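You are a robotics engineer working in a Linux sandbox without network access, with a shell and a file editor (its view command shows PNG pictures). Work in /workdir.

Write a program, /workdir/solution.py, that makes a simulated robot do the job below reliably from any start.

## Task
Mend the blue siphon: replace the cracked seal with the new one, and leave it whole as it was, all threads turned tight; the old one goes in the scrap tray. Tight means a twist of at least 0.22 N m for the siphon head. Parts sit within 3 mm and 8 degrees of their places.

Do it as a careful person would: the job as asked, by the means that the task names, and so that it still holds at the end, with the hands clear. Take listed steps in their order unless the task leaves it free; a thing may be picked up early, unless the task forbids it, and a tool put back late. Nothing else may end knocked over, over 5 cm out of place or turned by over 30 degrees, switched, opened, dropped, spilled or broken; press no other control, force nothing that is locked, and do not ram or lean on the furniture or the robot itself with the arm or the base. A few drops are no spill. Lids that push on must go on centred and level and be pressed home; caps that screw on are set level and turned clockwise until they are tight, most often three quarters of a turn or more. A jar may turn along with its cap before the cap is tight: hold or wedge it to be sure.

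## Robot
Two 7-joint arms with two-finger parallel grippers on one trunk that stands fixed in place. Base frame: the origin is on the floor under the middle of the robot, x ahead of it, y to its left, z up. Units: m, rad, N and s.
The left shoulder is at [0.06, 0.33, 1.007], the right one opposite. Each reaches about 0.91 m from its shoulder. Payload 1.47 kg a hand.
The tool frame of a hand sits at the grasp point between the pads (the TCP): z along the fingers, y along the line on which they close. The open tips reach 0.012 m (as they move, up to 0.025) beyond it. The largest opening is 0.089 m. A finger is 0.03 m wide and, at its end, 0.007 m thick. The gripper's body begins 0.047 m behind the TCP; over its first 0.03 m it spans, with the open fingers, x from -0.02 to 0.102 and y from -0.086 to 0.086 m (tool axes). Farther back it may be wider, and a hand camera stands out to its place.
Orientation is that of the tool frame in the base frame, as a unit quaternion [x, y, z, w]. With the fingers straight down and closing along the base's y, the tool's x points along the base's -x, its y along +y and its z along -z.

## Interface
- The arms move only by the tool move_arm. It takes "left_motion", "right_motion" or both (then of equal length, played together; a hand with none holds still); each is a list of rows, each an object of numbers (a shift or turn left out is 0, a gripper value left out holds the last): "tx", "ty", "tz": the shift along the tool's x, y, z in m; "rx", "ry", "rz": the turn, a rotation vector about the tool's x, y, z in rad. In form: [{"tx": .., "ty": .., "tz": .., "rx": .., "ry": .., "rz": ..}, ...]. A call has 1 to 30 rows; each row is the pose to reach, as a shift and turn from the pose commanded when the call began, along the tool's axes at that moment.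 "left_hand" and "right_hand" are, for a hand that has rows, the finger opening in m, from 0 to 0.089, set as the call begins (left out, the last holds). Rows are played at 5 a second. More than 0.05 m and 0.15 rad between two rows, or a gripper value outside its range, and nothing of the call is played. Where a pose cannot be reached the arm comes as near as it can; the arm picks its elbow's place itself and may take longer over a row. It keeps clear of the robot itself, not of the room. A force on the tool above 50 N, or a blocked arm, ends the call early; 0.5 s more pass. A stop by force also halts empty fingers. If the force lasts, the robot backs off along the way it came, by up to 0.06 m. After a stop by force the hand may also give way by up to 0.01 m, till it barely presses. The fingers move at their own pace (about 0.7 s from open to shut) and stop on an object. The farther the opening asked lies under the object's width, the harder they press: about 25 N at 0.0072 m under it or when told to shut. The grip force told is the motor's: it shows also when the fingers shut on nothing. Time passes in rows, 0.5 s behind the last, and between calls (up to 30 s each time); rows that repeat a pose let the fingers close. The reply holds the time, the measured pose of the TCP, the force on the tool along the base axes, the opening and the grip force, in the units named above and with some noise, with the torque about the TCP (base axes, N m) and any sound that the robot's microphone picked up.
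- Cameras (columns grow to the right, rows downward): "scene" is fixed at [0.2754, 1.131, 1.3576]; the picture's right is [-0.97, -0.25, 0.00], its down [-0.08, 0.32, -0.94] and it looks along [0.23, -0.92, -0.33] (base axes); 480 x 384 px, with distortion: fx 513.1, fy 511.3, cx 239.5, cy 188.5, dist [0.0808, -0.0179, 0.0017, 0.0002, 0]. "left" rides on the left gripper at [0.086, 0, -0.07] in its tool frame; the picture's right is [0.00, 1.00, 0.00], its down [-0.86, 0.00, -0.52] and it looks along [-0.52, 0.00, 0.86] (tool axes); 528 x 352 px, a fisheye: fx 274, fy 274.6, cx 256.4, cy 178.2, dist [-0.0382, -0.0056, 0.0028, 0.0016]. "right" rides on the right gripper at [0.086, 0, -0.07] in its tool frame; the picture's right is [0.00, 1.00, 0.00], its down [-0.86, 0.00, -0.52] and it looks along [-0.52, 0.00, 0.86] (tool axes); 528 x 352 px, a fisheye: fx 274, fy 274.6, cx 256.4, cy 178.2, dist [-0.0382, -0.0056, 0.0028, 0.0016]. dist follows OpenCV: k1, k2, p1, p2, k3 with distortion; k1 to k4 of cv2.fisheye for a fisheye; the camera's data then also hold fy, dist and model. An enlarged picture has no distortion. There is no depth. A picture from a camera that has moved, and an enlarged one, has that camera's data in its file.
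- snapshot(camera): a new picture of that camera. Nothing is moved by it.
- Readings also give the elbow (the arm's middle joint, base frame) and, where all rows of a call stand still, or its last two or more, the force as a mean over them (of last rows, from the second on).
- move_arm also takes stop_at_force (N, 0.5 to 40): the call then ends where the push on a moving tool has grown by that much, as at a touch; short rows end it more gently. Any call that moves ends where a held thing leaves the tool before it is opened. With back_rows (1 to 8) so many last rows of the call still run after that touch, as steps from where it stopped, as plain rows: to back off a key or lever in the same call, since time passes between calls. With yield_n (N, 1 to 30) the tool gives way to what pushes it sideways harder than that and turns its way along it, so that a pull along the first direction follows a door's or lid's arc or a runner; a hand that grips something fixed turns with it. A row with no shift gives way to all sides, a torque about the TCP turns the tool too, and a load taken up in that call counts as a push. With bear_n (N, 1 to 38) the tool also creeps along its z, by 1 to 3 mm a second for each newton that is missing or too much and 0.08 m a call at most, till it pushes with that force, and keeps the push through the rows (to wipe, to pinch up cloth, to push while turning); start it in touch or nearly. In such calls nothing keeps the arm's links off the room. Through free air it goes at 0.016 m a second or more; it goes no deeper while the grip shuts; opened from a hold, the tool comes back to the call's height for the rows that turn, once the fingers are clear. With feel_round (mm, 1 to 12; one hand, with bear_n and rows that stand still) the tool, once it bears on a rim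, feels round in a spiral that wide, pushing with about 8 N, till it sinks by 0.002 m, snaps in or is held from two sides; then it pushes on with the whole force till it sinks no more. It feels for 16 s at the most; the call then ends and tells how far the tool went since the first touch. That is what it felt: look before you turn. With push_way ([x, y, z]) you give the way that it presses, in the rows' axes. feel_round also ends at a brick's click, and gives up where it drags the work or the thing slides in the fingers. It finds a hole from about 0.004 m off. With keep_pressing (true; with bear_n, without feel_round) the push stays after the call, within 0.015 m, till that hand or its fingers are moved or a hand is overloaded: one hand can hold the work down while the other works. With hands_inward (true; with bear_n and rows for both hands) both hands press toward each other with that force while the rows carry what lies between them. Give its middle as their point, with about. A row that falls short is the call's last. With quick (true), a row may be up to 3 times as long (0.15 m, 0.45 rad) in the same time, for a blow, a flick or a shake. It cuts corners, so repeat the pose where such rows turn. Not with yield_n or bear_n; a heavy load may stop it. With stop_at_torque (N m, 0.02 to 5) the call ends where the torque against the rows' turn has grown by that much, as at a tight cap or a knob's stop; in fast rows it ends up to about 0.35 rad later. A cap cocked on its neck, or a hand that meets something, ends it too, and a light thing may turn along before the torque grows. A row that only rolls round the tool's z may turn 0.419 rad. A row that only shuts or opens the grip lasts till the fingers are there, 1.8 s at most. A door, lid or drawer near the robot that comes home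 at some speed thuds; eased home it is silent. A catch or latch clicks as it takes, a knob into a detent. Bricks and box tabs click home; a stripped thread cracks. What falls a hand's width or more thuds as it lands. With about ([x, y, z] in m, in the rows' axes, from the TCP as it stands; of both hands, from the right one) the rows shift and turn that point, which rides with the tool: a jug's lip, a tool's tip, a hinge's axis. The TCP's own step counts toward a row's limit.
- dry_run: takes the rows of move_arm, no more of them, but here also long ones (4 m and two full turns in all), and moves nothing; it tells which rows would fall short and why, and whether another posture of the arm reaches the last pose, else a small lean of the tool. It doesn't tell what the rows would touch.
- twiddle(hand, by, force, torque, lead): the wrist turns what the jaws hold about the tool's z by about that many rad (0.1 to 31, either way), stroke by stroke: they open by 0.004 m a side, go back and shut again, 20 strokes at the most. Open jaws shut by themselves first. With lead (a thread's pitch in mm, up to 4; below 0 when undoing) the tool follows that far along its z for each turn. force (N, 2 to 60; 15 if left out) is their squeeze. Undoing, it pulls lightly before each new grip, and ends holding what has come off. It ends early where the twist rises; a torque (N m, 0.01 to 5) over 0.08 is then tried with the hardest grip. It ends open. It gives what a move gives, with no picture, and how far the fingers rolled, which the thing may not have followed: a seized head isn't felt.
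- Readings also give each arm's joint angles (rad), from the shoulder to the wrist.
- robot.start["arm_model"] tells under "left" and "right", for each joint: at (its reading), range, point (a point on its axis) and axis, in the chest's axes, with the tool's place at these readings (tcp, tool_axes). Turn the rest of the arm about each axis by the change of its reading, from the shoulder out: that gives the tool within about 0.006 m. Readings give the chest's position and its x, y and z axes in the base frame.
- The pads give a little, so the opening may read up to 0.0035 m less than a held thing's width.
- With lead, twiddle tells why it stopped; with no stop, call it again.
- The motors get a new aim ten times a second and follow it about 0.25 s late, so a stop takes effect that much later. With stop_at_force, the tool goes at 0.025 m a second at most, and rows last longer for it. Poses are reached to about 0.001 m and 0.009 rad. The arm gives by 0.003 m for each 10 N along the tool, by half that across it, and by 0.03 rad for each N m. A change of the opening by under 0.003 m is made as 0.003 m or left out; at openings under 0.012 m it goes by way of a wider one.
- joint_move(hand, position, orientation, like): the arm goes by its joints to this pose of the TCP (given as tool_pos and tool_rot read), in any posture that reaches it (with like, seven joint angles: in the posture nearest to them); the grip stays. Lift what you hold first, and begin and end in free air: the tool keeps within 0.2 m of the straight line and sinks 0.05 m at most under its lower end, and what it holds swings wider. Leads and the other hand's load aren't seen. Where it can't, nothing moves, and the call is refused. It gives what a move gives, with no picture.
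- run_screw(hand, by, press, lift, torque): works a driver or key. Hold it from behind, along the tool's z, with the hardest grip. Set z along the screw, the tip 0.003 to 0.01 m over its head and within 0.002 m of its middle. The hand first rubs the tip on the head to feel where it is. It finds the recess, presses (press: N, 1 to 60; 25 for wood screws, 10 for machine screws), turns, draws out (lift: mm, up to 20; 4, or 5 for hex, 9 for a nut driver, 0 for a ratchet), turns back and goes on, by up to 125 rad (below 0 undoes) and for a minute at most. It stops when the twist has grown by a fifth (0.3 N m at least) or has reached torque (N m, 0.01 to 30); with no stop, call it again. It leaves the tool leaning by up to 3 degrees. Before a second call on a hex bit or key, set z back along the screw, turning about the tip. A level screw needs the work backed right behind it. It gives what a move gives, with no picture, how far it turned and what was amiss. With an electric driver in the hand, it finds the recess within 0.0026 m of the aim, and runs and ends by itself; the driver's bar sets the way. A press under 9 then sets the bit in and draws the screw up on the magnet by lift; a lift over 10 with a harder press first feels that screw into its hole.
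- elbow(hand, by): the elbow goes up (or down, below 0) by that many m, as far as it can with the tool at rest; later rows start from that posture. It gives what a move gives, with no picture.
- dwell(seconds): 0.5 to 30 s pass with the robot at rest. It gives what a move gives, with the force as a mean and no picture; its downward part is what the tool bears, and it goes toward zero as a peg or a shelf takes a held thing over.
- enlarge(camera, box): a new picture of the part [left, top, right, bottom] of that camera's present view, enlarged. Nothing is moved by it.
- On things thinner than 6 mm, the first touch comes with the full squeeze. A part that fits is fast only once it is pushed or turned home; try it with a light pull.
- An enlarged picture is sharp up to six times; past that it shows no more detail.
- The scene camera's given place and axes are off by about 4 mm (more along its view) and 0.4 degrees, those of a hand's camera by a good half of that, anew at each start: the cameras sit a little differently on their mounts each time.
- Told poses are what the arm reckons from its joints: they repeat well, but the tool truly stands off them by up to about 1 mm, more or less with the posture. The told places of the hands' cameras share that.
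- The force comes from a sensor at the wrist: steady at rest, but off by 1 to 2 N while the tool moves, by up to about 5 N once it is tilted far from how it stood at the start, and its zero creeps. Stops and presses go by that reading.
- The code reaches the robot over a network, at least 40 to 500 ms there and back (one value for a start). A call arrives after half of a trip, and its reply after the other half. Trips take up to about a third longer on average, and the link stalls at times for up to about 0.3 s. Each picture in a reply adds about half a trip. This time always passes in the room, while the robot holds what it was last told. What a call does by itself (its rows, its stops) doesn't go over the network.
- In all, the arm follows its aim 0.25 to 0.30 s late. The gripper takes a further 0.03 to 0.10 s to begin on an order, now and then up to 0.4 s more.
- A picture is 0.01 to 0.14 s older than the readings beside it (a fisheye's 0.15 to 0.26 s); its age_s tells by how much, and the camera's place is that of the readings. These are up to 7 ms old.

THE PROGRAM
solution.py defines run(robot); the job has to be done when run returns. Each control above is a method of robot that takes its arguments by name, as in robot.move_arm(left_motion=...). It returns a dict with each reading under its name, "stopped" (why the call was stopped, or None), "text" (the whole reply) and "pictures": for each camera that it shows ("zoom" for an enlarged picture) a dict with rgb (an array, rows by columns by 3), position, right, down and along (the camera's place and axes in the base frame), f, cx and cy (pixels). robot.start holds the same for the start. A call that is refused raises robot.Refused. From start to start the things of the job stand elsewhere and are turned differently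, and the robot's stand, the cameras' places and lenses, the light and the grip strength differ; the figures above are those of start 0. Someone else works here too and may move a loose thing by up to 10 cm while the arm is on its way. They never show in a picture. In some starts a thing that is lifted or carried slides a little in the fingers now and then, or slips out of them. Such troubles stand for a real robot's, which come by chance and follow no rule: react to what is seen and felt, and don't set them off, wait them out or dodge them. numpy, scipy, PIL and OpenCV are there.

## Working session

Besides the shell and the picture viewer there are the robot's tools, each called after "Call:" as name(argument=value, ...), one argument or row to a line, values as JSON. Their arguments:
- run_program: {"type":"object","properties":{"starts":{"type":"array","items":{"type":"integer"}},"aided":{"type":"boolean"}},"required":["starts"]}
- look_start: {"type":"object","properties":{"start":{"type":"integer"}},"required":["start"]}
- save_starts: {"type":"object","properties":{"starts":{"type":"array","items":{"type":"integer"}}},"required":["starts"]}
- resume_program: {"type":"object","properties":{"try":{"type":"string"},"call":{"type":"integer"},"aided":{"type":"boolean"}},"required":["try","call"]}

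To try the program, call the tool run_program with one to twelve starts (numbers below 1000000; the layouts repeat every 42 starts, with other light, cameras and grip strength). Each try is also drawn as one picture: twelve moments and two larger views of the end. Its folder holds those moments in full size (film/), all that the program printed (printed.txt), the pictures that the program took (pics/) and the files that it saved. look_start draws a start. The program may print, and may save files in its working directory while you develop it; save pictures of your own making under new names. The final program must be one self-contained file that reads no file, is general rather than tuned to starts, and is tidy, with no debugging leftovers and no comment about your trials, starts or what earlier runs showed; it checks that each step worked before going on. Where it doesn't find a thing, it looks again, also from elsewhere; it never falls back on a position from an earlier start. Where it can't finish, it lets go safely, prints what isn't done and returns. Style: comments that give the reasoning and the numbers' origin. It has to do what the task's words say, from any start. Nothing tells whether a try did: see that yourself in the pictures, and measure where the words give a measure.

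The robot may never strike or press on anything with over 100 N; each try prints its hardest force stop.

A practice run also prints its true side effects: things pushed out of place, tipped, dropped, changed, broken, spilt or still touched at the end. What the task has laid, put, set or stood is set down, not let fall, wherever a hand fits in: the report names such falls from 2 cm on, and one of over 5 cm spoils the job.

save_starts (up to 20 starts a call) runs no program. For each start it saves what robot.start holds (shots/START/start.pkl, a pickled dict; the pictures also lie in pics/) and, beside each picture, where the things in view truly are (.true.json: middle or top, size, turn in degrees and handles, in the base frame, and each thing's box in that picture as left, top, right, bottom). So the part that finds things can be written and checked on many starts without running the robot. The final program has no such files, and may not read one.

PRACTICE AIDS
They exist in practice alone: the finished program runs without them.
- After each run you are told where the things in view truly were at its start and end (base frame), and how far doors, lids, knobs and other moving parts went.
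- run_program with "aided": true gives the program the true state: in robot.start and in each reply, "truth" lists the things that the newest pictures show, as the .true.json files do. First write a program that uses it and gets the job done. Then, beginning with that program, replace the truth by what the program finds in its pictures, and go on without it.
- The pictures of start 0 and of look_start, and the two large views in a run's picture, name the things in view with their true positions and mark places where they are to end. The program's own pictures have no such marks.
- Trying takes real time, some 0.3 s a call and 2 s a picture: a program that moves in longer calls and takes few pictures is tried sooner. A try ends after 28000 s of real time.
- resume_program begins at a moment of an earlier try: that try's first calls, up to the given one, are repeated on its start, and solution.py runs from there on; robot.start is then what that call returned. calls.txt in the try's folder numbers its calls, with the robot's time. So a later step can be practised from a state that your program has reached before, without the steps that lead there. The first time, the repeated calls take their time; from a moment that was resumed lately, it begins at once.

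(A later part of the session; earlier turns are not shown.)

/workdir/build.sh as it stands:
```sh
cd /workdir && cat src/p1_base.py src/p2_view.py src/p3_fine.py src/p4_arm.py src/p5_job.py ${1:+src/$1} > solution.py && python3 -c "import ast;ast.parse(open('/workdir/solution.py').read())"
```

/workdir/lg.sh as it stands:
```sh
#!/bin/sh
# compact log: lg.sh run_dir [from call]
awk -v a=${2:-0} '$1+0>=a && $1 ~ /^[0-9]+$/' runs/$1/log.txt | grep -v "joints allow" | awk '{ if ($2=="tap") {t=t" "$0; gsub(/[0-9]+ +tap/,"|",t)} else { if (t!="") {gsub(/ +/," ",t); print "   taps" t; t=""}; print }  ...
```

Call:
run_program(
  starts=[37,42,43,44,45,46,47,48,49,50,51,52],
  aided=true,
)

```text
start 37: the program ran to its end; ended at 565 s after 328 calls; force stops 0; side effects: none; picture: runs/034_start37/film.png
truly, at the start (base frame, m): siphon flask middle [0.606, -0.12, 0.829], turned -78.0 degrees; new seal middle [0.691, -0.256, 0.753], turned -76.0 degrees; siphon head middle [0.606, -0.121, 0.938], turned -78.0 degrees; scrap top [0.756, -0.096, 0.744], turned 99.0 degrees
truly, at the end (base frame, m): siphon flask middle [0.607, -0.119, 0.829], turned -82.0 degrees; siphon head middle [0.607, -0.119, 0.938], turned -77.0 degrees; cracked seal middle [0.758, -0.096, 0.753], turned 147.0 degrees; scrap top [0.757, -0.096, 0.744], turned 99.0 degrees
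The siphon is mended.

start 42: the program ran to its end; ended at 481 s after 270 calls; force stops 0; side effects: none; picture: runs/034_start42/film.png
truly, at the start (base frame, m): siphon flask middle [0.612, 0.015, 0.829], turned -98.0 degrees; new seal middle [0.502, -0.105, 0.753], turned -85.0 degrees; siphon head middle [0.612, 0.015, 0.938], turned -98.0 degrees; scrap top [0.69, 0.155, 0.744], turned -90.0 degrees; grate bar middle [0.484, -0.28, 0.757], turned 0.0 degrees; spares dish middle [0.502, -0.105, 0.746], turned -85.0 degrees; grate bar middle [0.52, -0.28, 0.757], turned 0.0 degrees
truly, at the end (base frame, m): siphon flask middle [0.613, 0.015, 0.829], turned -98.0 degrees; new seal middle [0.614, 0.015, 0.92], turned -95.0 degrees; brass valve middle [0.614, 0.015, 0.935], turned -128.0 degrees; siphon head middle [0.604, 0.086, 0.775], turned -132.0 degrees; cracked seal middle [0.694, 0.157, 0.753], turned -91.0 degrees; scrap top [0.696, 0.156, 0.744], turned -87.0 degrees; firebrick middle [0.478, -0.433, 0.751], turned 0.0 degrees; grate bar middle [0.484, -0.28, 0.757], turned 0.0 degrees; firebrick middle [0.478, -0.519, 0.751], turned 0.0 degrees
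Stopped: the head is nowhere to be seen.
Not done: the head back on, tight.

start 43: the program ran to its end; ended at 678 s after 328 calls; force stops 0; side effects: none; picture: runs/034_start43/film.png
truly, at the start (base frame, m): siphon flask middle [0.473, 0.045, 0.829], turned -103.0 degrees; new seal middle [0.465, -0.098, 0.753], turned -83.0 degrees; siphon head middle [0.473, 0.045, 0.938], turned -103.0 degrees; scrap top [0.64, 0.055, 0.744], turned -90.0 degrees; spares dish middle [0.465, -0.098, 0.746], turned -83.0 degrees
truly, at the end (base frame, m): siphon flask middle [0.472, 0.044, 0.829], turned -100.0 degrees; new seal middle [0.473, 0.044, 0.92], turned -80.0 degrees; siphon head middle [0.472, 0.044, 0.938], turned -101.0 degrees; cracked seal middle [0.641, 0.055, 0.753], turned -103.0 degrees; scrap top [0.64, 0.055, 0.744], turned -90.0 degrees; grate bar middle [0.434, -0.38, 0.757], turned 0.0 degrees; grate bar middle [0.47, -0.38, 0.757], turned 0.0 degrees; firebrick middle [0.428, -0.533, 0.751], turned 0.0 degrees; grate bar middle [0.506, -0.38, 0.757], turned 0.0 degrees
The siphon is mended.

start 44: the program ran to its end; ended at 316 s after 171 calls; force stops 0; side effects: none; picture: runs/034_start44/film.png
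truly, at the start (base frame, m): siphon flask middle [0.5, 0.188, 0.829], turned -52.0 degrees; new seal middle [0.607, -0.04, 0.753], turned -94.0 degrees; siphon head middle [0.501, 0.187, 0.938], turned -52.0 degrees; scrap top [0.69, 0.205, 0.744], turned -90.0 degrees; grate bar middle [0.484, -0.23, 0.757], turned 0.0 degrees
truly, at the end (base frame, m): siphon flask middle [0.5, 0.188, 0.829], turned -53.0 degrees; new seal middle [0.607, -0.04, 0.753], turned -94.0 degrees; brass valve middle [0.604, 0.089, 0.752], turned -49.0 degrees; siphon head middle [0.48, 0.048, 0.775], turned -144.0 degrees; cracked seal middle [0.689, 0.206, 0.753], turned -56.0 degrees; scrap top [0.69, 0.205, 0.744], turned -90.0 degrees; firebrick middle [0.478, -0.383, 0.751], turned 0.0 degrees; firebrick middle [0.478, -0.469, 0.751], turned 0.0 degrees
Stopped: the left arm was stopped on its way: the arm fell short.
Not done: the new seal into the flask; the valve into the new seal; the head back on, tight.

start 45: the program ran to its end; ended at 658 s after 361 calls; force stops 0; side effects: none; picture: runs/034_start45/film.png
truly, at the start (base frame, m): siphon flask middle [0.525, -0.004, 0.829], turned -96.0 degrees; new seal middle [0.655, -0.091, 0.753], turned -58.0 degrees; siphon head middle [0.525, -0.004, 0.938], turned -96.0 degrees; scrap top [0.69, 0.105, 0.744], turned -90.0 degrees; grate bar middle [0.484, -0.33, 0.757], turned 0.0 degrees; grate bar middle [0.52, -0.33, 0.757], turned 0.0 degrees; grate bar middle [0.556, -0.33, 0.757], turned 0.0 degrees
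truly, at the end (base frame, m): siphon flask middle [0.523, -0.001, 0.829], turned -105.0 degrees; siphon head middle [0.523, -0.001, 0.938], turned -112.0 degrees; cracked seal middle [0.688, 0.104, 0.753], turned -101.0 degrees; scrap top [0.69, 0.105, 0.744], turned -90.0 degrees; grate bar middle [0.484, -0.33, 0.757], turned 0.0 degrees; firebrick middle [0.478, -0.483, 0.751], turned 0.0 degrees; grate bar middle [0.52, -0.33, 0.757], turned 0.0 degrees
The siphon is mended.

start 46: the program ran to its end; ended at 804 s after 506 calls; force stops 0; side effects: ss seal on the floor; picture: runs/034_start46/film.png
truly, at the start (base frame, m): siphon flask middle [0.514, 0.133, 0.829], turned -105.0 degrees; new seal middle [0.448, -0.107, 0.753], turned -103.0 degrees; siphon head middle [0.514, 0.133, 0.938], turned -105.0 degrees; scrap top [0.64, 0.155, 0.744], turned -90.0 degrees; spares dish middle [0.448, -0.107, 0.746], turned -103.0 degrees
truly, at the end (base frame, m): siphon flask middle [0.514, 0.133, 0.829], turned -104.0 degrees; new seal middle [2.219, 4.151, 0.017], turned -129.0 degrees; brass valve middle [0.424, 0.032, 0.752], turned -82.0 degrees; siphon head middle [0.576, -0.008, 0.775], turned -102.0 degrees; cracked seal middle [0.64, 0.155, 0.753], turned -147.0 degrees; scrap top [0.641, 0.154, 0.744], turned -90.0 degrees; firebrick middle [0.428, -0.433, 0.751], turned 0.0 degrees; grate bar middle [0.434, -0.28, 0.757], turned 0.0 degrees; firebrick middle [0.428, -0.519, 0.751], turned 0.0 degrees; grate bar middle [0.47, -0.28, 0.757], turned 0.0 degrees
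Stopped: the valve could not be brought to the flask.
Not done: the valve into the new seal; the head back on, tight.

start 47: the program ran to its end; ended at 586 s after 337 calls; force stops 0; side effects: none; picture: runs/034_start47/film.png
truly, at the start (base frame, m): siphon flask middle [0.515, 0.063, 0.829], turned -113.0 degrees; new seal middle [0.661, -0.113, 0.753], turned -63.0 degrees; siphon head middle [0.515, 0.063, 0.938], turned -113.0 degrees; scrap top [0.658, 0.035, 0.744], turned 66.0 degrees
truly, at the end (base frame, m): siphon flask middle [0.514, 0.064, 0.829], turned -114.0 degrees; new seal middle [0.514, 0.064, 0.92], turned -62.0 degrees; siphon head middle [0.514, 0.063, 0.938], turned -110.0 degrees; cracked seal middle [0.658, 0.035, 0.753], turned -111.0 degrees; scrap top [0.658, 0.035, 0.744], turned 66.0 degrees; grate bar middle [0.484, -0.33, 0.757], turned 0.0 degrees; firebrick middle [0.478, -0.483, 0.751], turned 0.0 degrees
The siphon is mended.

start 48: the program ran to its end; ended at 745 s after 346 calls; force stops 0; side effects: none; picture: runs/034_start48/film.png
truly, at the start (base frame, m): siphon flask middle [0.479, -0.048, 0.829], turned -84.0 degrees; new seal middle [0.498, -0.223, 0.753], turned -77.0 degrees; siphon head middle [0.479, -0.048, 0.938], turned -84.0 degrees; scrap top [0.685, -0.124, 0.744], turned -20.0 degrees; spares dish middle [0.498, -0.223, 0.746], turned -77.0 degrees; grate bar middle [0.484, -0.43, 0.757], turned 0.0 degrees
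truly, at the end (base frame, m): siphon flask middle [0.479, -0.047, 0.829], turned -83.0 degrees; new seal middle [0.479, -0.047, 0.92], turned -73.0 degrees; siphon head middle [0.479, -0.047, 0.938], turned -78.0 degrees; cracked seal middle [0.685, -0.124, 0.753], turned -68.0 degrees; scrap top [0.685, -0.124, 0.744], turned -20.0 degrees; grate bar middle [0.484, -0.43, 0.757], turned 0.0 degrees; grate bar middle [0.52, -0.43, 0.757], turned 0.0 degrees
Not done: the new seal into the flask; the valve into the new seal.

start 49: the program ran to its end; ended at 654 s after 375 calls; force stops 0; side effects: none; picture: runs/034_start49/film.png
truly, at the start (base frame, m): siphon flask middle [0.454, -0.025, 0.829], turned -114.0 degrees; new seal middle [0.389, -0.193, 0.753], turned -105.0 degrees; siphon head middle [0.453, -0.026, 0.938], turned -114.0 degrees; scrap top [0.59, 0.005, 0.744], turned -90.0 degrees; spares dish middle [0.389, -0.193, 0.746], turned -105.0 degrees
truly, at the end (base frame, m): siphon flask middle [0.451, -0.027, 0.829], turned -116.0 degrees; new seal middle [0.452, -0.027, 0.92], turned -109.0 degrees; siphon head middle [0.451, -0.028, 0.938], turned -102.0 degrees; cracked seal middle [0.589, 0.006, 0.753], turned -130.0 degrees; scrap top [0.59, 0.005, 0.744], turned -90.0 degrees; grate bar middle [0.384, -0.43, 0.757], turned 0.0 degrees; grate bar middle [0.42, -0.43, 0.757], turned 0.0 degrees; grate bar middle [0.456, -0.43, 0.757], turned 0.0 degrees; grate bar middle [0.492, -0.43, 0.757], turned 0.0 degrees; firebrick middle [0.378, -0.583, 0.751], turned 0.0 degrees; grate bar middle [0.528, -0.43, 0.757], turned 0.0 degrees
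The siphon is mended.

start 50: the program ran to its end; ended at 607 s after 325 calls; force stops 0; side effects: none; picture: runs/034_start50/film.png
truly, at the start (base frame, m): siphon flask middle [0.562, 0.044, 0.829], turned -99.0 degrees; new seal middle [0.625, -0.095, 0.753], turned -107.0 degrees; siphon head middle [0.562, 0.043, 0.938], turned -99.0 degrees; scrap top [0.716, 0.032, 0.744], turned -80.0 degrees
truly, at the end (base frame, m): siphon flask middle [0.561, 0.043, 0.829], turned -98.0 degrees; new seal middle [0.561, 0.042, 0.92], turned -108.0 degrees; siphon head middle [0.561, 0.042, 0.938], turned -95.0 degrees; cracked seal middle [0.717, 0.03, 0.753], turned -172.0 degrees; scrap top [0.716, 0.032, 0.744], turned -80.0 degrees
The siphon is mended.

start 51: the program ran to its end; ended at 592 s after 329 calls; force stops 0; side effects: none; picture: runs/034_start51/film.png
truly, at the start (base frame, m): siphon flask middle [0.396, 0.012, 0.829], turned -113.0 degrees; new seal middle [0.399, -0.162, 0.753], turned -123.0 degrees; siphon head middle [0.396, 0.012, 0.938], turned -113.0 degrees; scrap top [0.554, -0.023, 0.744], turned -67.0 degrees; spares dish middle [0.399, -0.162, 0.746], turned -123.0 degrees; grate bar middle [0.384, -0.38, 0.757], turned 0.0 degrees; grate bar middle [0.42, -0.38, 0.757], turned 0.0 degrees; scrap tray middle [0.554, -0.023, 0.754], turned -67.0 degrees; grate bar middle [0.456, -0.38, 0.757], turned 0.0 degrees
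truly, at the end (base frame, m): siphon flask middle [0.396, 0.011, 0.829], turned -114.0 degrees; new seal middle [0.397, 0.011, 0.92], turned -121.0 degrees; siphon head middle [0.396, 0.011, 0.938], turned -111.0 degrees; cracked seal middle [0.554, -0.023, 0.753], turned -114.0 degrees; scrap top [0.554, -0.023, 0.744], turned -67.0 degrees; grate bar middle [0.384, -0.38, 0.757], turned 0.0 degrees; grate bar middle [0.42, -0.38, 0.757], turned 0.0 degrees; grate bar middle [0.456, -0.38, 0.757], turned 0.0 degrees; firebrick middle [0.378, -0.533, 0.751], turned 0.0 degrees; grate bar middle [0.492, -0.38, 0.757], turned 0.0 degrees; grate bar middle [0.528, -0.38, 0.757], turned 0.0 degrees
The siphon is mended.

start 52: the program ran to its end; ended at 495 s after 266 calls; force stops 0; side effects: none; picture: runs/034_start52/film.png
truly, at the start (base frame, m): siphon flask middle [0.447, 0.154, 0.829], turned -60.0 degrees; new seal middle [0.533, -0.114, 0.753], turned -68.0 degrees; siphon head middle [0.447, 0.154, 0.938], turned -60.0 degrees; scrap top [0.59, 0.155, 0.744], turned -90.0 degrees
truly, at the end (base frame, m): siphon flask middle [0.445, 0.153, 0.829], turned -54.0 degrees; new seal middle [0.444, 0.153, 0.92], turned -73.0 degrees; brass valve middle [0.443, 0.153, 0.936], turned -44.0 degrees; siphon head middle [0.553, 0.023, 0.772], turned -107.0 degrees; cracked seal middle [0.589, 0.154, 0.753], turned -57.0 degrees; scrap top [0.59, 0.155, 0.744], turned -90.0 degrees; firebrick middle [0.378, -0.433, 0.751], turned 0.0 degrees; grate bar middle [0.384, -0.28, 0.757], turned 0.0 degrees; firebrick middle [0.378, -0.519, 0.751], turned 0.0 degrees; grate bar middle [0.42, -0.28, 0.757], turned 0.0 degrees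; grate bar middle [0.456, -0.28, 0.757], turned 0.0 degrees; grate bar middle [0.492, -0.28, 0.757], turned 0.0 degrees
Stopped: the head is nowhere to be seen.
Not done: the valve into the new seal; the head back on, tight.
```

```bash
cd /workdir; echo == 42; ./lg.sh 034_start42 0 220 | grep -n "" | tail -42 | cut -d: -f2- ; echo == 44; ./lg.sh 034_start44 135 220; tail -8 runs/034_start44/moves.txt | cut -c1-330
```

```text
== 42
119 look l valve yaw 270 [613.1 15.1 939.4] q [0.71] dg [0.2 0.3 3.9] err [0.1 0.1 4.4] -98.00 0
127 take left valve -> True
132 lower left -> -0.20
137 look l valve yaw 284 [545.2 195.9 753.1] q [0.99] dg [0.9 0.5 0.6] err [ 0.2 -1.1 1.1] -124.00 0
137 move valve table -> None
137 choose_hand cracked seal tray -> ('left', 280, 0)
142 look l cracked seal yaw 280 [613.5 14. 920.3] q [0.85] dg [ 0.4 -0.2 0.3] err [ 0.5 -1. 0.3] -98.00 0
150 take left cracked seal -> True
154 look l scrap tray yaw 280 [690. 154. 754.] y -0.2 lean 0 q [0.72] dg [ 2. -2. 0.] err [-0. -1. 0.] -90.00 0
159 lower left -> -0.00
164 look l scrap tray yaw 284 [690.1 153.9 754. ] y -0.2 lean 0 q [0.72] dg [ 0.1 -0.2 0. ] err [ 0.1 -1.1 0. ] -90.00 0
167 look l cracked seal yaw 284 [690.9 155.2 753.6] q [0.89] dg [0.7 0.3 0.6] err [ 0.9 -0.8 0.6] -92.00 0
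167 move cracked seal tray -> None
167 choose_hand new seal flask -> ('left', 285, 0)
173 look l new seal yaw 285 [ 502.4 -105.5 753.4] q [1.0] dg [2.4 2.5 0.4] err [ 0.4 -0.5 0.4] -85.00 0
181 take left new seal -> True
185 look l flask yaw 280 [613.3 14. 829. ] q [1.0] dg [-0.2 0.1 0. ] err [ 0.3 -1. 0. ] -98.00 0
190 lower left -> 0.20
 taps | [0.1 0.3] 0.20
195 look l new seal yaw 280 [613.9 14.3 920.6] q [0.87] dg [0.6 0. 0.6] err [ 0.9 -0.7 0.6] -95.00 0
195 move new seal flask -> None
195 choose_hand valve flask -> ('left', 275, 0)
200 look l valve yaw 285 [545.2 195.9 753.1] q [0.97] dg [-0.1 0.1 0.6] err [ 0.2 -1.1 1.1] -124.00 0
210 take left valve -> True
214 look l new seal yaw 270 [614. 13.9 919.2] q [0.89] dg [ 0. -0.3 -0.8] err [ 1. -1.1 -0.8] -95.00 0
218 lower left -> 0.40
 taps | [ 0.2 -0.5] 0.40
223 look l valve yaw 270 [615. 13.8 935.1] q [1.0] dg [ 0.7 0.2 -0.4] err [ 1. -1.2 -0.9] -128.00 0
223 move valve flask -> None
228 look l head yaw 302 [496.4 99.8 774.9] y -57.7 lean 0 q [0.78] dg [-0.2 0. -0.1] err [ 0.4 -0.2 -0.1] -57.00 0
236 ! left stopped in row 4 (left hand): the held thing left the tool; the commanded pose is now the measured one []
241 look l head NONE ([0.604, 0.086, 0.775], 173)
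244 scan left head -> []
248 scan left head -> []
252 scan left head -> []
255 scan left head -> []
258 scan left head -> []
261 scan left head -> []
264 scan left head -> []
267 scan left head -> []
267 Traceback (most recent call last):
267 calls 267
== 44
136 look l valve yaw 236 [604. 88.8 752.5] q [1.0] dg [-0.1 0.9 0. ] err [-0. -0.2 0.5] -49.00 0
136 move valve table -> None
136 choose_hand cracked seal tray -> ('left', 232, 0)
141 look l cracked seal yaw 232 [499.2 188.7 919.7] q [0.87] dg [ 0.3 -0. -0.3] err [-0.8 -0.3 -0.3] -53.00 0
149 take left cracked seal -> True
153 look l scrap tray yaw 232 [689.9 205.1 754. ] y -0.3 lean 0 q [0.7] dg [1.9 1.1 0. ] err [-0.1 0.1 0. ] -90.00 0
158 lower left -> 0.40
163 look l scrap tray yaw 229 [690.2 205.2 754. ] y -0.3 lean 0 q [0.78] dg [0.2 0.1 0. ] err [0.2 0.2 0. ] -90.00 0
166 look l cracked seal yaw 229 [689.2 205.8 753.4] q [0.96] dg [-0.5 0.6 0.4] err [ 0.2 -0.2 0.4] -56.00 0
166 move cracked seal tray -> None
166 choose_hand new seal flask -> ('left', 225, 0)
168 ! left [('left hand out of reach, approached as far as the arm can', 'row 7 (row 7: joint 1 at its end (1 is at the shoulder); short by 0.022 m and 0.0 rad)')]
168 Traceback (most recent call last):
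168 calls 168
160 t298.0 l n5 [0.6906, 0.206, 0.8178] yaw -131.1 tilt -0.2 F[-0.2, -0.4, -0.4] T[0.05, -0.03, 0.0] w0.0424 0.0 q[2.731, -0.997, -2.197, 1.356, -0.815, 1.194, 1.457] el[0.318, 0.3961, 1.1401]  []
161 t299.5 l n3 [0.6654, 0.1771, 0.9111] yaw -131.2 tilt -0.2 F[0.1, -0.7, -0.2] T[0.09, 0.02, 0.0] w0.0424 0.1 q[2.712, -0.85, -2.089, 1.368, -0.731, 1.335, 1.487] el[0.2949, 0.387, 1.181]  []
164 t302.7 l n3 [0.6535, 0.164, 0.8264] yaw -131.2 tilt -0.2 F[-0.3, 0.0, -0.2] T[-0.01, -0.04, 0.0] w0.0424 0.1 q[2.726, -0.913, -2.168, 1.508, -0.794, 1.152, 1.562] el[0.306, 0.391, 1.1629]  []
167 t306.3 l n4 [0.6535, 0.1643, 0.8265] yaw -131.2 tilt -0.2 F[-0.1, -0.4, -0.2] T[0.05, -0.01, 0.0] w0.0516 0.0 q[2.724, -0.913, -2.168, 1.51, -0.794, 1.15, 1.562] el[0.306, 0.391, 1.1629]  []
168 t308.5 l n7 [0.573, -0.0622, 0.8263] yaw -134.2 tilt -0.0 F[0.0, -0.1, -0.4] T[0.01, -0.02, -0.01] w0.0516 0.1 q[3.058, -1.422, -1.578, 1.292, -1.426, 1.602, 2.009] el[0.3531, 0.302, 1.0501]  [('left hand out of reach, approached as far as the arm can', 'row 7 (row 7: joint 1 at its end (1 is at the shoulder); short by 0.022
169 t310.2 l n4 [0.5728, -0.0623, 0.8263] yaw -134.4 tilt -0.0 F[-0.1, -0.4, -0.2] T[0.06, -0.02, 0.0] w0.0756 0.1 q[3.058, -1.421, -1.58, 1.292, -1.424, 1.602, 2.007] el[0.3531, 0.302, 1.0501]  []
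170 t314.1 l n16 [0.309, 0.3993, 1.1517] yaw -55.1 tilt 0.3 F[-0.2, 0.1, -0.2] T[-0.01, -0.03, -0.01] w0.0756 0.0 q[1.143, -1.059, -0.576, 2.028, -0.559, 2.032, 2.747] el[-0.0111, 0.5551, 1.1889]  []
171 t315.6 r n4 [0.3104, -0.3991, 1.1513] yaw 54.9 tilt 0.3 F[-0.4, -0.6, 0.2] T[0.09, -0.06, -0.01] w0.0752 0.0 q[-0.674, -0.702, 0.229, 2.084, 0.145, 1.749, 1.712] el[-0.05, -0.2269, 1.2641]  []
```

```bash
cd /workdir; echo == 46; ./lg.sh 034_start46 130 240 | head -60
```

```text
== 46
130 lower left -> -0.20
135 look l valve yaw 281 [423.8 30.8 751.5] q [0.94] dg [-0.3 -0.7 -1. ] err [-0.2 -0.2 -0.5] -80.00 0
135 move valve table -> None
135 choose_hand cracked seal tray -> ('left', 277, 0)
139 look l cracked seal yaw 277 [513.9 132.8 918.8] q [0.82] dg [-0.1 -0.6 -1.2] err [-0.1 -0.2 -1.2] -104.00 0
147 take left cracked seal -> True
151 look l scrap tray yaw 277 [640. 154.7 754. ] y -0.3 lean 0 q [0.74] dg [-4. -1.3 0. ] err [ 0. -0.3 0. ] -90.00 0
156 lower left -> 0.10
161 look l scrap tray yaw 233 [639.8 154.5 754. ] y -0.3 lean 0 q [0.77] dg [-0.2 -0.2 0. ] err [-0.2 -0.5 0. ] -90.00 0
165 look l cracked seal yaw 243 [639.5 154.8 752.9] q [0.97] dg [-0.9 -0. -0.1] err [-0.5 -0.2 -0.1] -146.00 0
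165 move cracked seal tray -> None
165 choose_hand new seal flask -> ('left', 241, 0)
171 look l new seal yaw 241 [ 447.1 -107. 752.6] q [1.0] dg [-0.9 5. -0.4] err [-0.9 -0. -0.4] -103.00 0
179 take left new seal -> True
183 look l flask yaw 237 [513.8 133. 829. ] q [1.0] dg [ 0. -0.1 0. ] err [-0.2 -0. 0. ] -104.00 0
188 lower left -> -0.20
 taps | [0.5 0.1] -0.23
189 ! left [('heard', 'thud')]
190 ! left [('heard', 'thud, thud, thud')]
193 look l new seal yaw 237 [516.5 136.4 930.3] q [0.97] dg [ 2.2 3.3 10.3] err [-1165.5 -3357.6 913.3] -129.00 90
193 move new seal flask -> None
193 choose_hand valve flask -> ('left', 281, 0)
197 look l valve yaw 281 [423.9 31. 751.5] q [0.94] dg [ 0.2 -0. -1. ] err [-0.1 -0. -0.5] -80.00 0
205 take left valve -> True
209 look l new seal yaw 277 [513.9 137.4 930.2] q [0.97] dg [-1.5 2.7 10.2] err [-1705.1 -4013.6 913.2] -129.00 90
213 lower left -> -11.00
 taps | [0.5 0.2] -11.01
219 lower left -> -0.40
224 look l valve yaw 280 [424.3 32.2 751.7] q [0.94] dg [-0.1 -0.1 -0.8] err [ 0.3 0.2 -0.3] -81.00 0
224 choose_hand valve flask -> ('left', 281, 0)
228 look l valve yaw 281 [424.1 31.9 751.8] q [0.94] dg [-0.1 -0.4 -0.7] err [ 0.1 -0.1 -0.2] -81.00 0
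236 take left valve -> True
240 look l new seal yaw 277 [514. 137.2 930.4] q [0.98] dg [-0.1 2. 10.4] err [-1705. -4013.8 913.4] -129.00 90
244 lower left -> -10.30
 taps | [0.2 0.1] -10.30
250 lower left -> 0.00
255 look l valve yaw 281 [424.3 31.5 751.8] q [0.94] dg [-0.2 -0.2 -0.7] err [ 0.3 -0.5 -0.2] -81.00 0
255 choose_hand valve flask -> ('left', 281, 0)
259 look l valve yaw 281 [424.3 31.5 751.8] q [0.94] dg [ 0. -0.1 -0.7] err [ 0.3 -0.5 -0.2] -81.00 0
267 take left valve -> True
271 look l new seal yaw 277 [514. 137.3 930.4] q [0.95] dg [-0.1 2.2 10.4] err [-1705. -4013.7 913.4] -129.00 90
275 lower left -> -10.90
 taps | [-0.1 0.3] -10.92
281 lower left -> -0.10
286 look l valve yaw 281 [424.1 31.4 752. ] q [0.94] dg [-0.1 -0.5 -0.5] err [ 0.1 -0.6 -0. ] -81.00 0
286 choose_hand valve flask -> ('left', 281, 0)
290 look l valve yaw 281 [424.2 31.7 751.7] q [0.94] dg [ 0.1 0.2 -0.8] err [ 0.2 -0.3 -0.3] -81.00 0
298 take left valve -> True
302 look l new seal yaw 277 [513.8 137.4 930.2] q [0.96] dg [-0.4 2.3 10.2] err [-1705.2 -4013.6 913.2] -129.00 90
306 lower left -> -11.00
 taps | [ 0.6 -0.6] -11.04
312 lower left -> -0.10
317 look l valve yaw 280 [424.1 31.5 751.7] q [0.94] dg [-0.2 -0. -0.8] err [ 0.1 -0.5 -0.3] -81.00 0
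317 choose_hand valve flask -> ('left', 281, 0)
321 look l valve yaw 281 [424. 31.5 751.5] q [0.94] dg [-0. -0.2 -1. ] err [ 0. -0.5 -0.5] -81.00 0
329 take left valve -> True
333 look l new seal yaw 277 [513.8 137.4 930.5] q [0.99] dg [-0.2 2.2 10.5] err [-1705.2 -4013.6 913.5] -129.00 90
337 lower left -> -10.70
 taps | [-0.2 0.3] -10.71
343 lower left -> -0.00
```

```bash
cd /workdir; grep -E "^(17[5-9]|18[0-9]|19[01]) " runs/034_start46/moves.txt | sed 's/q\[.*el\[[^]]*\]//' | cut -c1-250; sed -n 186,192p runs/034_start46/calls.txt; ls runs/034_start46 runs/034_start46/pics | head -70 | tr '\n' ' '
```

```text
175 t294.5 l n5 [0.4476, -0.1078, 0.7972] yaw -118.8 tilt 0.4 F[0.5, 0.1, 0.2] T[-0.03, 0.08, 0.0] w0.0521 0.1   []
176 t296.1 l n5 [0.4469, -0.1068, 0.7765] yaw -118.8 tilt -0.3 F[0.5, 0.2, 0.0] T[-0.03, 0.08, 0.0] w0.0521 0.0   []
177 t298.4 l n4 [0.4471, -0.1069, 0.777] yaw -118.8 tilt -0.2 F[0.5, 0.1, 0.1] T[-0.03, 0.07, 0.01] w0.0263 16.1   []
178 t299.9 l n5 [0.4476, -0.1068, 0.7884] yaw -118.8 tilt -0.2 F[0.7, 0.2, -0.4] T[-0.04, 0.1, 0.0] w0.0263 16.1   []
179 t301.3 l n4 [0.447, -0.1066, 0.822] yaw -118.8 tilt -0.2 F[0.5, 0.0, -0.4] T[0.0, 0.08, 0.0] w0.0263 15.7   []
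180 t303.3 l n7 [0.4468, -0.1073, 0.9733] yaw -118.8 tilt 0.3 F[0.7, -0.2, -0.1] T[0.02, 0.09, 0.0] w0.0263 16.2   []
181 t305.5 l n8 [0.4828, 0.0867, 0.9736] yaw -123.5 tilt 0.1 F[0.4, 0.0, -0.5] T[0.0, 0.07, 0.0] w0.0263 16.0   []
184 t307.8 l n1 [0.4838, 0.0871, 0.9846] yaw -123.4 tilt -0.0 F[0.6, 0.0, -0.1] T[-0.01, 0.09, 0.0] w0.0263 15.7   []
185 t309.0 l n3 [0.5143, 0.1326, 0.9843] yaw -123.5 tilt -0.0 F[0.5, -0.1, -0.2] T[0.02, 0.06, 0.0] w0.0263 15.9   []
186 t310.3 l n4 [0.514, 0.133, 0.9688] yaw -123.4 tilt -0.0 F[0.3, 0.0, -0.2] T[0.0, 0.04, 0.01] w0.0263 16.2   []
187 t311.9 l n5 [0.514, 0.133, 0.9553] yaw -123.4 tilt -0.4 F[0.3, 0.0, -0.1] T[0.0, 0.05, 0.0] w0.0263 16.6   []
188 t315.5 l n23 [0.5144, 0.1332, 0.9438] yaw -123.4 tilt -0.4 F[0.4, 0.1, 0.3] T[-0.01, 0.09, 0.0] w0.0263 16.3  stopped in row 15 (left hand): the force on the tool changed by as much as was asked; the commanded pose now lies on the row's line, as 
189 t317.0 l n4 [0.5144, 0.1332, 0.9438] yaw -123.4 tilt -0.4 F[0.6, 0.2, 0.0] T[-0.04, 0.09, 0.0] w0.042 0.0   [('heard', 'thud')]
190 t318.6 l n5 [0.5135, 0.1328, 0.9841] yaw -123.5 tilt -0.4 F[0.4, 0.4, -0.2] T[-0.05, 0.07, 0.01] w0.042 0.0   [('heard', 'thud, thud, thud')]
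191 t319.8 l n2 [0.4837, 0.0875, 0.9937] yaw -123.4 tilt 0.3 F[0.7, -0.2, 0.0] T[0.03, 0.09, 0.01] w0.042 0.0   []
186 310.3 s move_arm
187 311.9 s move_arm
188 315.5 s move_arm
189 317.0 s move_arm
190 318.6 s move_arm
191 319.8 s move_arm
192 321.2 s dwell
runs/034_start46: calls.txt film film.png log.txt looks.json moves.txt pics printed.txt solution.py state_113.pkl state_135.pkl state_165.pkl state_193.pkl state_224.pkl state_255.pkl state_286.pkl state_317.pkl state_348.pkl state_379.pkl state_410.pkl state_441.pkl state_472.pkl  runs/034_start46/pics: 000_left.json 000_left.png 000_right.json 000_right.png 000_scene.json 000_scene.png 008_zoom.json 008_zoom.png 013_zoom.json 013_zoom.png 018_zoom.json 018_zoom.png 021_zoom.json 021_zoom.png 027_zoom.json 027_zoom.png 034_zoom.json 034_zoom.png 049_zoom.json 049_zoom.png 065_zoom.json 065_zoom.png 081_zoom.json 081_zoom.png 096_zoom.json 096_zoom.png 110_zoom.json 110_zoom.png 141_zoom.json 141_zoom.png 145_zoom.json 145_zoom.png 148_zoom.json 148_zoom.png 165_zoom.json 165_zoom.png 170_zoom.json 170_zoom.png 173_zoom.json 173_zoom.png 183_zoom.json 183_zoom.png 194_zoom.json 194_zoom.png 198_zoom.json 
```

```bash
cd /workdir; echo == 48; ./lg.sh 034_start48 185 240 | head -50; echo == 52; ./lg.sh 034_start52 205 240 | head -40
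```

```text
== 48
186 lower right -> -0.00
 taps | [ 0.3 -0.2] -0.00
191 look r new seal yaw -56 [479.7 -46.7 920.7] q [0.97] dg [0.1 0.2 0.7] err [-0.3 0.3 0.7] -73.00 0
191 move new seal flask -> None
191 choose_hand valve flask -> ('right', -55, 0)
195 look r valve yaw -65 [ 747.7 -271.7 753.2] q [1.0] dg [0.1 0.1 0.7] err [-0.3 0.3 1.2] -82.00 0
203 take right valve -> True
204 ! right stopped in row 8 (right hand): the held thing left the tool; the commanded pose is now the measured one [('heard', 'thud')]
205 ! right [('right hand out of reach, approached as far as the arm can', 'row 5 (row 5: the arm is stretched; short by 0.009 m and 0.0 rad)')]
209 look r valve NONE None
212 scan right valve -> [array([ 780.9, -207.4, 740. ]), array([ 708. , -174.4, 740. ]), array([ 717. , -363.3, 740. ])]
215 look r valve yaw -105 [ 779.5 -206.7 752.9] q [0.98] dg [-1.4 0.7 0.4] err [-0.5 1.3 0.9] -82.00 0
215 recover -> None
215 choose_hand valve flask -> ('right', -10, -8)
218 look r valve yaw -100 [ 779.7 -207.1 752.7] q [0.96] dg [ 0.2 -0.3 0.2] err [-0.3 0.9 0.7] -82.00 0
226 take right valve -> True
230 look r flask yaw -6 [479.6 -46.2 829. ] q [0.61] dg [0.4 0.5 0. ] err [0.6 0.8 0. ] -83.00 0
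235 lower right -> 5.30
 taps | [0.1 0. ] 5.28 | [-1. 0.1] 0.18
242 look r valve yaw -6 [480.1 -45.5 935.2] q [1.0] dg [ 1.6 0.6 -0.3] err [ 1.1 1.5 -0.8] -70.00 0
242 move valve flask -> None
246 look r head yaw -26 [604.8 28. 775.9] y -26.2 lean 0 q [0.81] dg [-0.2 0.2 0.9] err [-0.2 1. 0.9] -26.00 0
254 take right head -> True
258 look r valve yaw -90 [479. -46.2 934.9] q [1.0] dg [-1.1 -0.7 -0.6] err [-0. 0.8 -1.1] -70.00 0
263 look r valve yaw -90 [479. -46.3 934.9] q [1.0] dg [ 0. -0.2 -0.6] err [ 0. 0.7 -1.1] -70.00 0
269 look r valve yaw -90 [478.7 -46.4 935. ] q [1.0] dg [-0.3 -0.2 -0.5] err [-0.3 0.6 -1. ] -70.00 0
274 lower right -> 6.00
274 short 6.05 [0.5 0.6]
275 ! right stopped in row 3 (right hand): it sank and bears again, or is held from two sides; the commanded pose is now the measured one [('the right tool went since the first touch', [0.0005, -0.001, -0.0058])]
275 short 0.25 [1.2 0. ]
275 short 0.25 [1.2 0. ]
275 set_head_on -> True
281 slip 0.68 1.32
281 undone 851.01 None
293 slip 0.66 -0.61
293 undone 669.24 None
305 slip 0.67 0.67
305 undone 490.51 None
317 slip 0.71 -1.07
317 undone 308.77 None
329 slip 0.66 0.63
329 undone 130.47 None
337 ! right stopped in row 18 (right hand): the torque grew by the amount asked; the commanded pose is now the measured one []
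341 slip 0.41 -0.14
341 undone 6.77 stopped in row 18 (right hand): the torque grew by the amount asked; the commanded pose is now the measured one
345 screw_head_down -> True
346 calls 346
== 52
207 look l new seal yaw 265 [442.7 152.4 919.6] q [0.84] dg [ 0.2 -0.1 -0.4] err [-1.3 -0.6 -0.4] -73.00 0
211 lower left -> 0.10
 taps | [ 0.3 -0.2] 0.09
216 look l valve yaw 265 [442. 152.3 934.7] q [1.0] dg [-0.9 -0.1 -0.8] err [-1. -0.7 -1.3] -44.00 0
216 move valve flask -> None
220 look l head yaw 297 [394.4 11.2 775. ] y -62.8 lean 0 q [0.8] dg [-0.1 -0.2 0. ] err [-1.6 0.2 0. ] -63.00 0
228 take left head -> True
229 ! left stopped in row 8 (left hand): the held thing left the tool; the commanded pose is now the measured one [('heard', 'thud')]
234 look l head NONE ([0.553, 0.023, 0.772], 142)
237 scan left head -> []
241 scan left head -> []
245 scan left head -> []
248 scan left head -> []
251 scan left head -> []
256 scan left head -> []
260 scan left head -> []
263 scan left head -> []
263 Traceback (most recent call last):
263 calls 263
```

```bash
cd /workdir; grep -l "left the tool" runs/*/moves.txt runs/*/printed.txt 2>/dev/null; for d in 034_start42 034_start52 034_start48 027_start36; do echo == $d; grep -B4 -A1 "left the tool" runs/$d/moves.txt | sed 's/q\[.*el\[[^]]*\]//' | cut -c1-200; done; grep -c thud runs/034*/moves.txt
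```

```text
runs/014_start3/moves.txt
runs/015_start2/moves.txt
runs/015_start35/moves.txt
runs/015_start36/moves.txt
runs/021_start3/moves.txt
runs/025_start13/moves.txt
runs/027_start36/moves.txt
runs/034_start42/moves.txt
runs/034_start48/moves.txt
runs/034_start49/moves.txt
runs/034_start52/moves.txt
runs/015_start2/printed.txt
runs/015_start35/printed.txt
runs/015_start36/printed.txt
== 034_start42
232 t410.9 l n8 [0.497, 0.0995, 0.8022] yaw -57.6 tilt 0.0 F[0.1, 0.1, 0.6] T[-0.01, 0.02, 0.01] w0.0765 0.1   []
233 t412.6 l n5 [0.4968, 0.0995, 0.7823] yaw -57.6 tilt 0.0 F[0.4, 0.1, 0.5] T[0.0, 0.05, -0.01] w0.0765 0.1   []
234 t414.6 l n4 [0.4965, 0.0994, 0.7831] yaw -57.6 tilt -0.1 F[-0.5, 0.1, 2.1] T[-0.05, 0.05, -0.01] w0.0488 27.9   []
235 t416.3 l n5 [0.4963, 0.0998, 0.7945] yaw -57.6 tilt 0.1 F[0.2, 0.1, -0.4] T[-0.01, 0.03, -0.02] w0.0488 27.2   []
236 t417.7 l n4 [0.4959, 0.0999, 0.8276] yaw -57.6 tilt -0.0 F[0.2, 0.2, 0.5] T[-0.02, 0.01, 0.0] w0.0385 0.0  stopped in row 4 (left hand): the held thing left the tool; the commanded pose is now the
237 t419.6 l n6 [0.4956, 0.1, 0.877] yaw -57.7 tilt 0.1 F[0.1, -0.1, 0.5] T[0.01, 0.03, -0.01] w0.0385 0.2   []
== 034_start52
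225 t407.1 l n5 [0.3949, 0.0109, 0.7823] yaw -62.9 tilt 0.1 F[-0.2, 0.0, 0.0] T[-0.01, -0.02, 0.0] w0.0756 0.1   []
226 t409.0 l n4 [0.3949, 0.0108, 0.7825] yaw -62.9 tilt 0.1 F[-0.2, 0.0, 0.2] T[-0.02, -0.05, 0.01] w0.0488 20.7   []
227 t410.9 l n5 [0.3946, 0.0114, 0.7949] yaw -62.9 tilt 0.1 F[-0.3, 0.1, -0.9] T[-0.02, -0.04, 0.0] w0.0488 20.6   []
228 t412.4 l n4 [0.394, 0.011, 0.8278] yaw -62.5 tilt 0.3 F[-0.2, 0.1, -0.8] T[-0.01, -0.02, -0.01] w0.0488 20.9   []
229 t414.8 l n8 [0.3941, 0.0118, 1.0065] yaw -62.7 tilt -0.0 F[-0.5, 0.0, -0.1] T[-0.01, -0.06, 0.0] w0.0376 0.0  stopped in row 8 (left hand): the held thing left the tool; the commanded pose is now 
230 t416.7 l n6 [0.3936, 0.0118, 1.0569] yaw -62.7 tilt -0.1 F[-0.2, -0.1, 0.1] T[0.02, -0.02, 0.0] w0.0376 0.0   []
== 034_start48
200 t430.5 r n5 [0.748, -0.2717, 0.7733] yaw -55.0 tilt 0.1 F[0.2, 0.4, 0.1] T[-0.04, 0.02, 0.01] w0.0443 0.1   []
201 t432.4 r n4 [0.748, -0.2717, 0.7733] yaw -55.0 tilt 0.1 F[0.1, 0.4, -0.2] T[-0.05, 0.0, 0.01] w0.0204 22.5   []
202 t434.4 r n5 [0.7481, -0.2714, 0.7848] yaw -55.0 tilt 0.1 F[-0.1, 0.7, -0.3] T[-0.09, -0.02, 0.01] w0.0204 22.8   []
203 t437.0 r n4 [0.7478, -0.2711, 0.8173] yaw -55.0 tilt 0.2 F[-0.1, 0.2, -0.5] T[-0.02, -0.03, 0.01] w0.0204 23.0   []
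204 t439.7 r n8 [0.7319, -0.2733, 0.9844] yaw -55.0 tilt -0.1 F[-0.1, 0.5, 0.1] T[-0.06, -0.01, 0.0] w0.0115 0.2  stopped in row 8 (right hand): the held thing left the tool; the commanded pose is now
205 t442.0 r n5 [0.7243, -0.2745, 1.029] yaw -55.0 tilt -0.3 F[0.0, 0.5, -0.2] T[-0.06, -0.01, 0.01] w0.0115 0.0   [('right hand out of reach, approached as far as the arm can', 'row 5 (row 5: the arm
== 027_start36
175 t321.7 l n5 [0.371, -0.0743, 0.7733] yaw -92.8 tilt 0.2 F[0.2, 0.7, -0.1] T[-0.11, 0.04, 0.0] w0.0444 0.1   []
176 t323.6 l n4 [0.3709, -0.0743, 0.7733] yaw -92.8 tilt 0.1 F[0.5, 0.5, 0.2] T[-0.08, 0.07, 0.0] w0.0208 22.3   []
177 t325.4 l n5 [0.3713, -0.075, 0.7851] yaw -92.8 tilt 0.1 F[0.1, 0.3, -0.2] T[-0.05, 0.01, 0.0] w0.0208 22.5   []
178 t326.9 l n4 [0.3706, -0.0749, 0.8178] yaw -92.8 tilt 0.1 F[0.3, 0.5, -0.5] T[-0.08, 0.04, 0.0] w0.0208 21.9   []
179 t328.6 l n8 [0.3712, -0.0744, 0.9397] yaw -92.3 tilt -0.3 F[0.5, 0.5, -0.3] T[-0.08, 0.09, 0.0] w0.0116 0.0  stopped in row 6 (left hand): the held thing left the tool; the commanded pose is now t
180 t330.5 l n6 [0.371, -0.0741, 0.9896] yaw -92.3 tilt -0.3 F[0.0, 0.4, 0.2] T[-0.07, 0.0, -0.01] w0.0116 0.1   []
runs/034_start37/moves.txt:0
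runs/034_start42/moves.txt:0
runs/034_start43/moves.txt:0
runs/034_start44/moves.txt:0
runs/034_start45/moves.txt:0
runs/034_start46/moves.txt:2
runs/034_start47/moves.txt:0
runs/034_start48/moves.txt:1
runs/034_start49/moves.txt:0
runs/034_start50/moves.txt:0
runs/034_start51/moves.txt:0
runs/034_start52/moves.txt:1
```

```bash
cd /workdir; cat mont.py; ls runs/034_start42/pics | tr '\n' ' ' | sed 's/[0-9]*_[a-z]*.json//g'; echo;  ls runs/034_start52/pics | tr '\n' ' ' | sed 's/[0-9]*_[a-z]*.json//g'
```

```text
import sys,cv2,numpy as np
def mont(files,cols,out,scale=1.0,labels=None):
    ims=[cv2.imread(f) if isinstance(f,str) else f for f in files]
    h=max(i.shape[0] for i in ims); w=max(i.shape[1] for i in ims)
    rows=(len(ims)+cols-1)//cols
    M=np.zeros((rows*h,cols*w,3),np.uint8)
    for k,i in enumerate(ims):
        i=i.copy()
        if labels: cv2.putText(i,str(labels[k]),(4,18),0,0.6,(0,255,255),2)
        M[k//cols*h:k//cols*h+i.shape[0],k%cols*w:k%cols*w+i.shape[1]]=i
    if scale!=1: M=cv2.resize(M,None,fx=scale,fy=scale,interpolation=cv2.INTER_AREA if scale<1 else cv2.INTER_CUBIC)
    cv2.imwrite(out,M)
if __name__=='__main__':
    out=sys.argv[1]; cols=int(sys.argv[2]); sc=float(sys.argv[3]); f=sys.argv[4:]
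    mont(f,cols,out,sc,[x.split('/')[-1][:-4] for x in f])
 000_left.png  000_right.png  000_scene.png  008_zoom.png  013_zoom.png  018_zoom.png  022_zoom.png  028_zoom.png  036_zoom.png  051_zoom.png  067_zoom.png  082_zoom.png  097_zoom.png  112_zoom.png  143_zoom.png  149_zoom.png  152_zoom.png  169_zoom.png  175_zoom.png  178_zoom.png  188_zoom.png  199_zoom.png  202_zoom.png  208_zoom.png  212_zoom.png  221_zoom.png  232_zoom.png  238_zoom.png  243_zoom.png  253_zoom.png  262_zoom.png  268_zoom.png  271_zoom.png  281_zoom.png  285_zoom.png  289_zoom.png  293_zoom.png  297_zoom.png  300_zoom.png  303_zoom.png  306_zoom.png  309_zoom.png 
 000_left.png  000_right.png  000_scene.png  008_zoom.png  013_zoom.png  018_zoom.png  022_zoom.png  028_zoom.png  037_zoom.png  051_zoom.png  067_zoom.png  083_zoom.png  098_zoom.png  113_zoom.png  144_zoom.png  149_zoom.png  152_zoom.png  169_zoom.png  173_zoom.png  176_zoom.png  186_zoom.png  197_zoom.png  201_zoom.png  205_zoom.png  208_zoom.png  218_zoom.png  229_zoom.png  233_zoom.png  236_zoom.png  246_zoom.png  256_zoom.png  260_zoom.png  263_zoom.png  275_zoom.png  278_zoom.png  283_zoom.png  287_zoom.png  290_zoom.png  293_zoom.png  299_zoom.png  304_zoom.png  307_zoom.png 
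```

```bash
cd /workdir; python3 mont.py /tmp/a.png 4 0.55 runs/034_start42/pics/{271,281,285,289,297}_zoom.png runs/034_start52/pics/{278,283,287}_zoom.png; python3 -c "
import cv2;print(cv2.imread('/tmp/a.png').shape)"; for d in 014_start3 015_start2 015_start35 015_start36 021_start3 025_start13 034_start49; do echo == $d; grep -B1 "left the tool" runs/$d/moves.txt | sed 's/q\[.*el\[[^]]*\]//; s/F\[.*\] w/w/; s/stopped in//; s/the held thing.*one//' | cut -c1-200; done
```

```text
(581, 1162, 3)
== 014_start3
108 t219.4 l n5 [0.5402, 0.1357, 0.8132] yaw -142.1 tilt 0.1 w0.0207 28.2   []
110 t221.2 l n4 [0.5405, 0.1357, 0.799] yaw -142.1 tilt 0.1 w0.012 0.0   row 4 (left hand): the held thing left the tool; the commanded pose i []
== 015_start2
173 t379.2 l n4 [0.592, 0.103, 0.7733] yaw 167.3 tilt -0.1 w0.0208 18.0   []
175 t382.0 l n5 [0.5915, 0.103, 0.7856] yaw 167.3 tilt 0.0 w0.0115 0.1   row 5 (left hand): the held thing left the tool; the commanded pose i []
== 015_start35
183 t349.3 r n5 [0.5239, -0.1517, 0.7859] yaw 60.8 tilt 0.1 w0.0208 27.1   []
184 t350.9 r n3 [0.5241, -0.152, 0.814] yaw 60.8 tilt -0.1 w0.0125 0.0   row 3 (right hand): the held thing left the tool; the commanded pose  []
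== 015_start36
80 t175.8 r n12 [0.3103, -0.4001, 1.1502] yaw 54.9 tilt -0.2 w0.0752 0.0   []
82 t178.4 l n10 [0.401, 0.1393, 1.0046] yaw -41.1 tilt -0.4 w0.0356 0.0   row 10 (left hand): the held thing left the tool; the commanded pose  []
== 021_start3
188 t350.7 r n13 [0.4638, 0.1001, 0.9138] yaw -93.2 tilt -0.2 w0.0276 15.5   []
189 t352.4 r n4 [0.4641, 0.1007, 0.8131] yaw -93.2 tilt -0.1 w0.0221 0.1   row 4 (right hand):  []
== 025_start13
153 t269.7 l n4 [0.4899, -0.0658, 0.8218] yaw -62.7 tilt 0.3 w0.0264 16.1   []
154 t271.7 l n10 [0.5161, 0.0558, 0.9287] yaw -61.8 tilt 0.0 w0.022 0.1   row 8 (left hand):  [('heard', 'thud')]
== 034_start49
127 t241.5 r n11 [0.6719, -0.1475, 1.0003] yaw -83.2 tilt -0.0 w0.0209 23.9   []
128 t243.8 r n8 [0.6721, -0.1478, 0.8131] yaw -83.2 tilt -0.0 w0.0096 0.1   row 8 (right hand):  []
```

View /tmp/a.png

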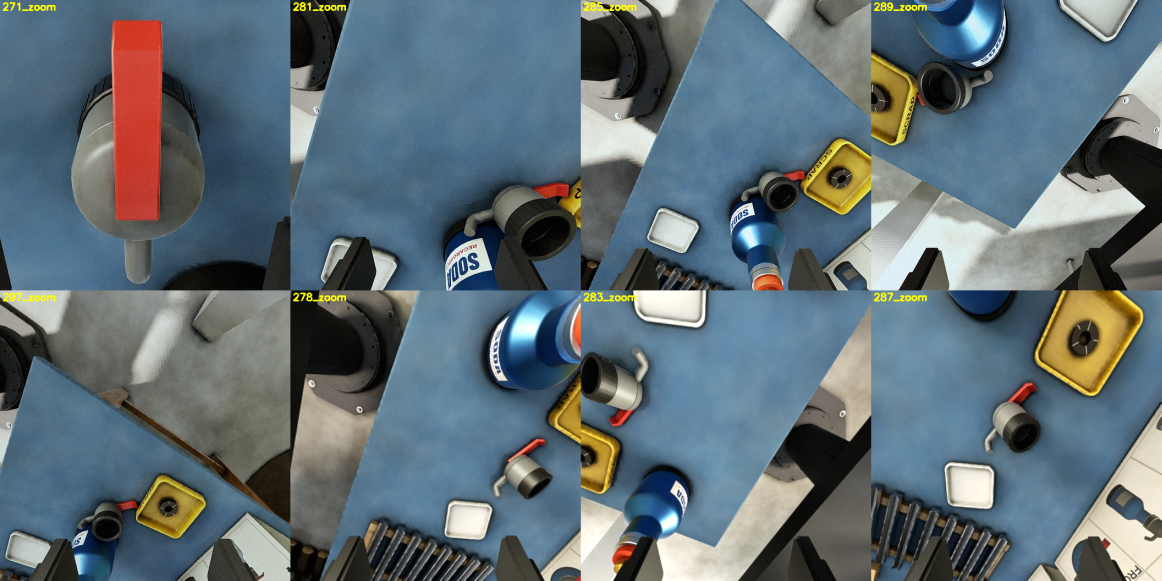

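```bash
cd /workdir; cat > src/x_feel.py <<'EOF'

def run(robot):
    np.set_printoptions(precision=2,suppress=True)
    r=robot.enlarge(camera="left",box=[176,150,336,310])
    r=robot.move_arm(left_motion=[dict(tx=0.0)]*4,left_hand=0.0423)
    print(r.get('heard'), r['left_grip_width'], [(t['name'],t['centre'],t.get('tilt')) for t in r.get('truth',[]) if 'new seal' in t['name']])
    r=robot.enlarge(camera="left",box=[176,150,336,310])
    print([(t['name'],t['centre'],t.get('tilt')) for t in r.get('truth',[]) if 'new seal' in t['name']])
EOF
sh build.sh x_feel.py
```

```text
(no output)
```

Call:
resume_program(
  try="034_start46",
  call=188,
  aided=true,
)

```text
start 46: the program ran to its end; ended at 317 s after 3 calls; force stops 0; side effects: none; picture: runs/035_start46/film.png
truly, at the start (base frame, m): siphon flask middle [0.514, 0.133, 0.829], turned -105.0 degrees; new seal middle [0.448, -0.107, 0.753], turned -103.0 degrees; siphon head middle [0.514, 0.133, 0.938], turned -105.0 degrees; scrap top [0.64, 0.155, 0.744], turned -90.0 degrees; spares dish middle [0.448, -0.107, 0.746], turned -103.0 degrees
truly, at the end (base frame, m): siphon flask middle [0.514, 0.133, 0.829], turned -104.0 degrees; new seal middle [0.514, 0.133, 0.92], turned -108.0 degrees; brass valve middle [0.424, 0.031, 0.752], turned -80.0 degrees; siphon head middle [0.576, -0.008, 0.775], turned -102.0 degrees; cracked seal middle [0.64, 0.155, 0.753], turned -146.0 degrees; scrap top [0.64, 0.155, 0.744], turned -90.0 degrees; scrap tray middle [0.64, 0.155, 0.754], turned -90.0 degrees; spares dish middle [0.447, -0.107, 0.746], turned -103.0 degrees; siphon leaflet middle [0.838, 0.004, 0.873], turned -91.0 degrees; firebrick middle [0.428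, -0.433, 0.751], turned 0.0 degrees; grate bar middle [0.434, -0.28, 0.757], turned 0.0 degrees; firebrick middle [0.428, -0.519, 0.751], turned 0.0 degrees; grate bar middle [0.47, -0.28, 0.757], turned 0.0 degrees
None 0.042 [('new seal', [0.514, 0.133, 0.92], 0)]
[('new seal', [0.514, 0.133, 0.92], 0)]
```

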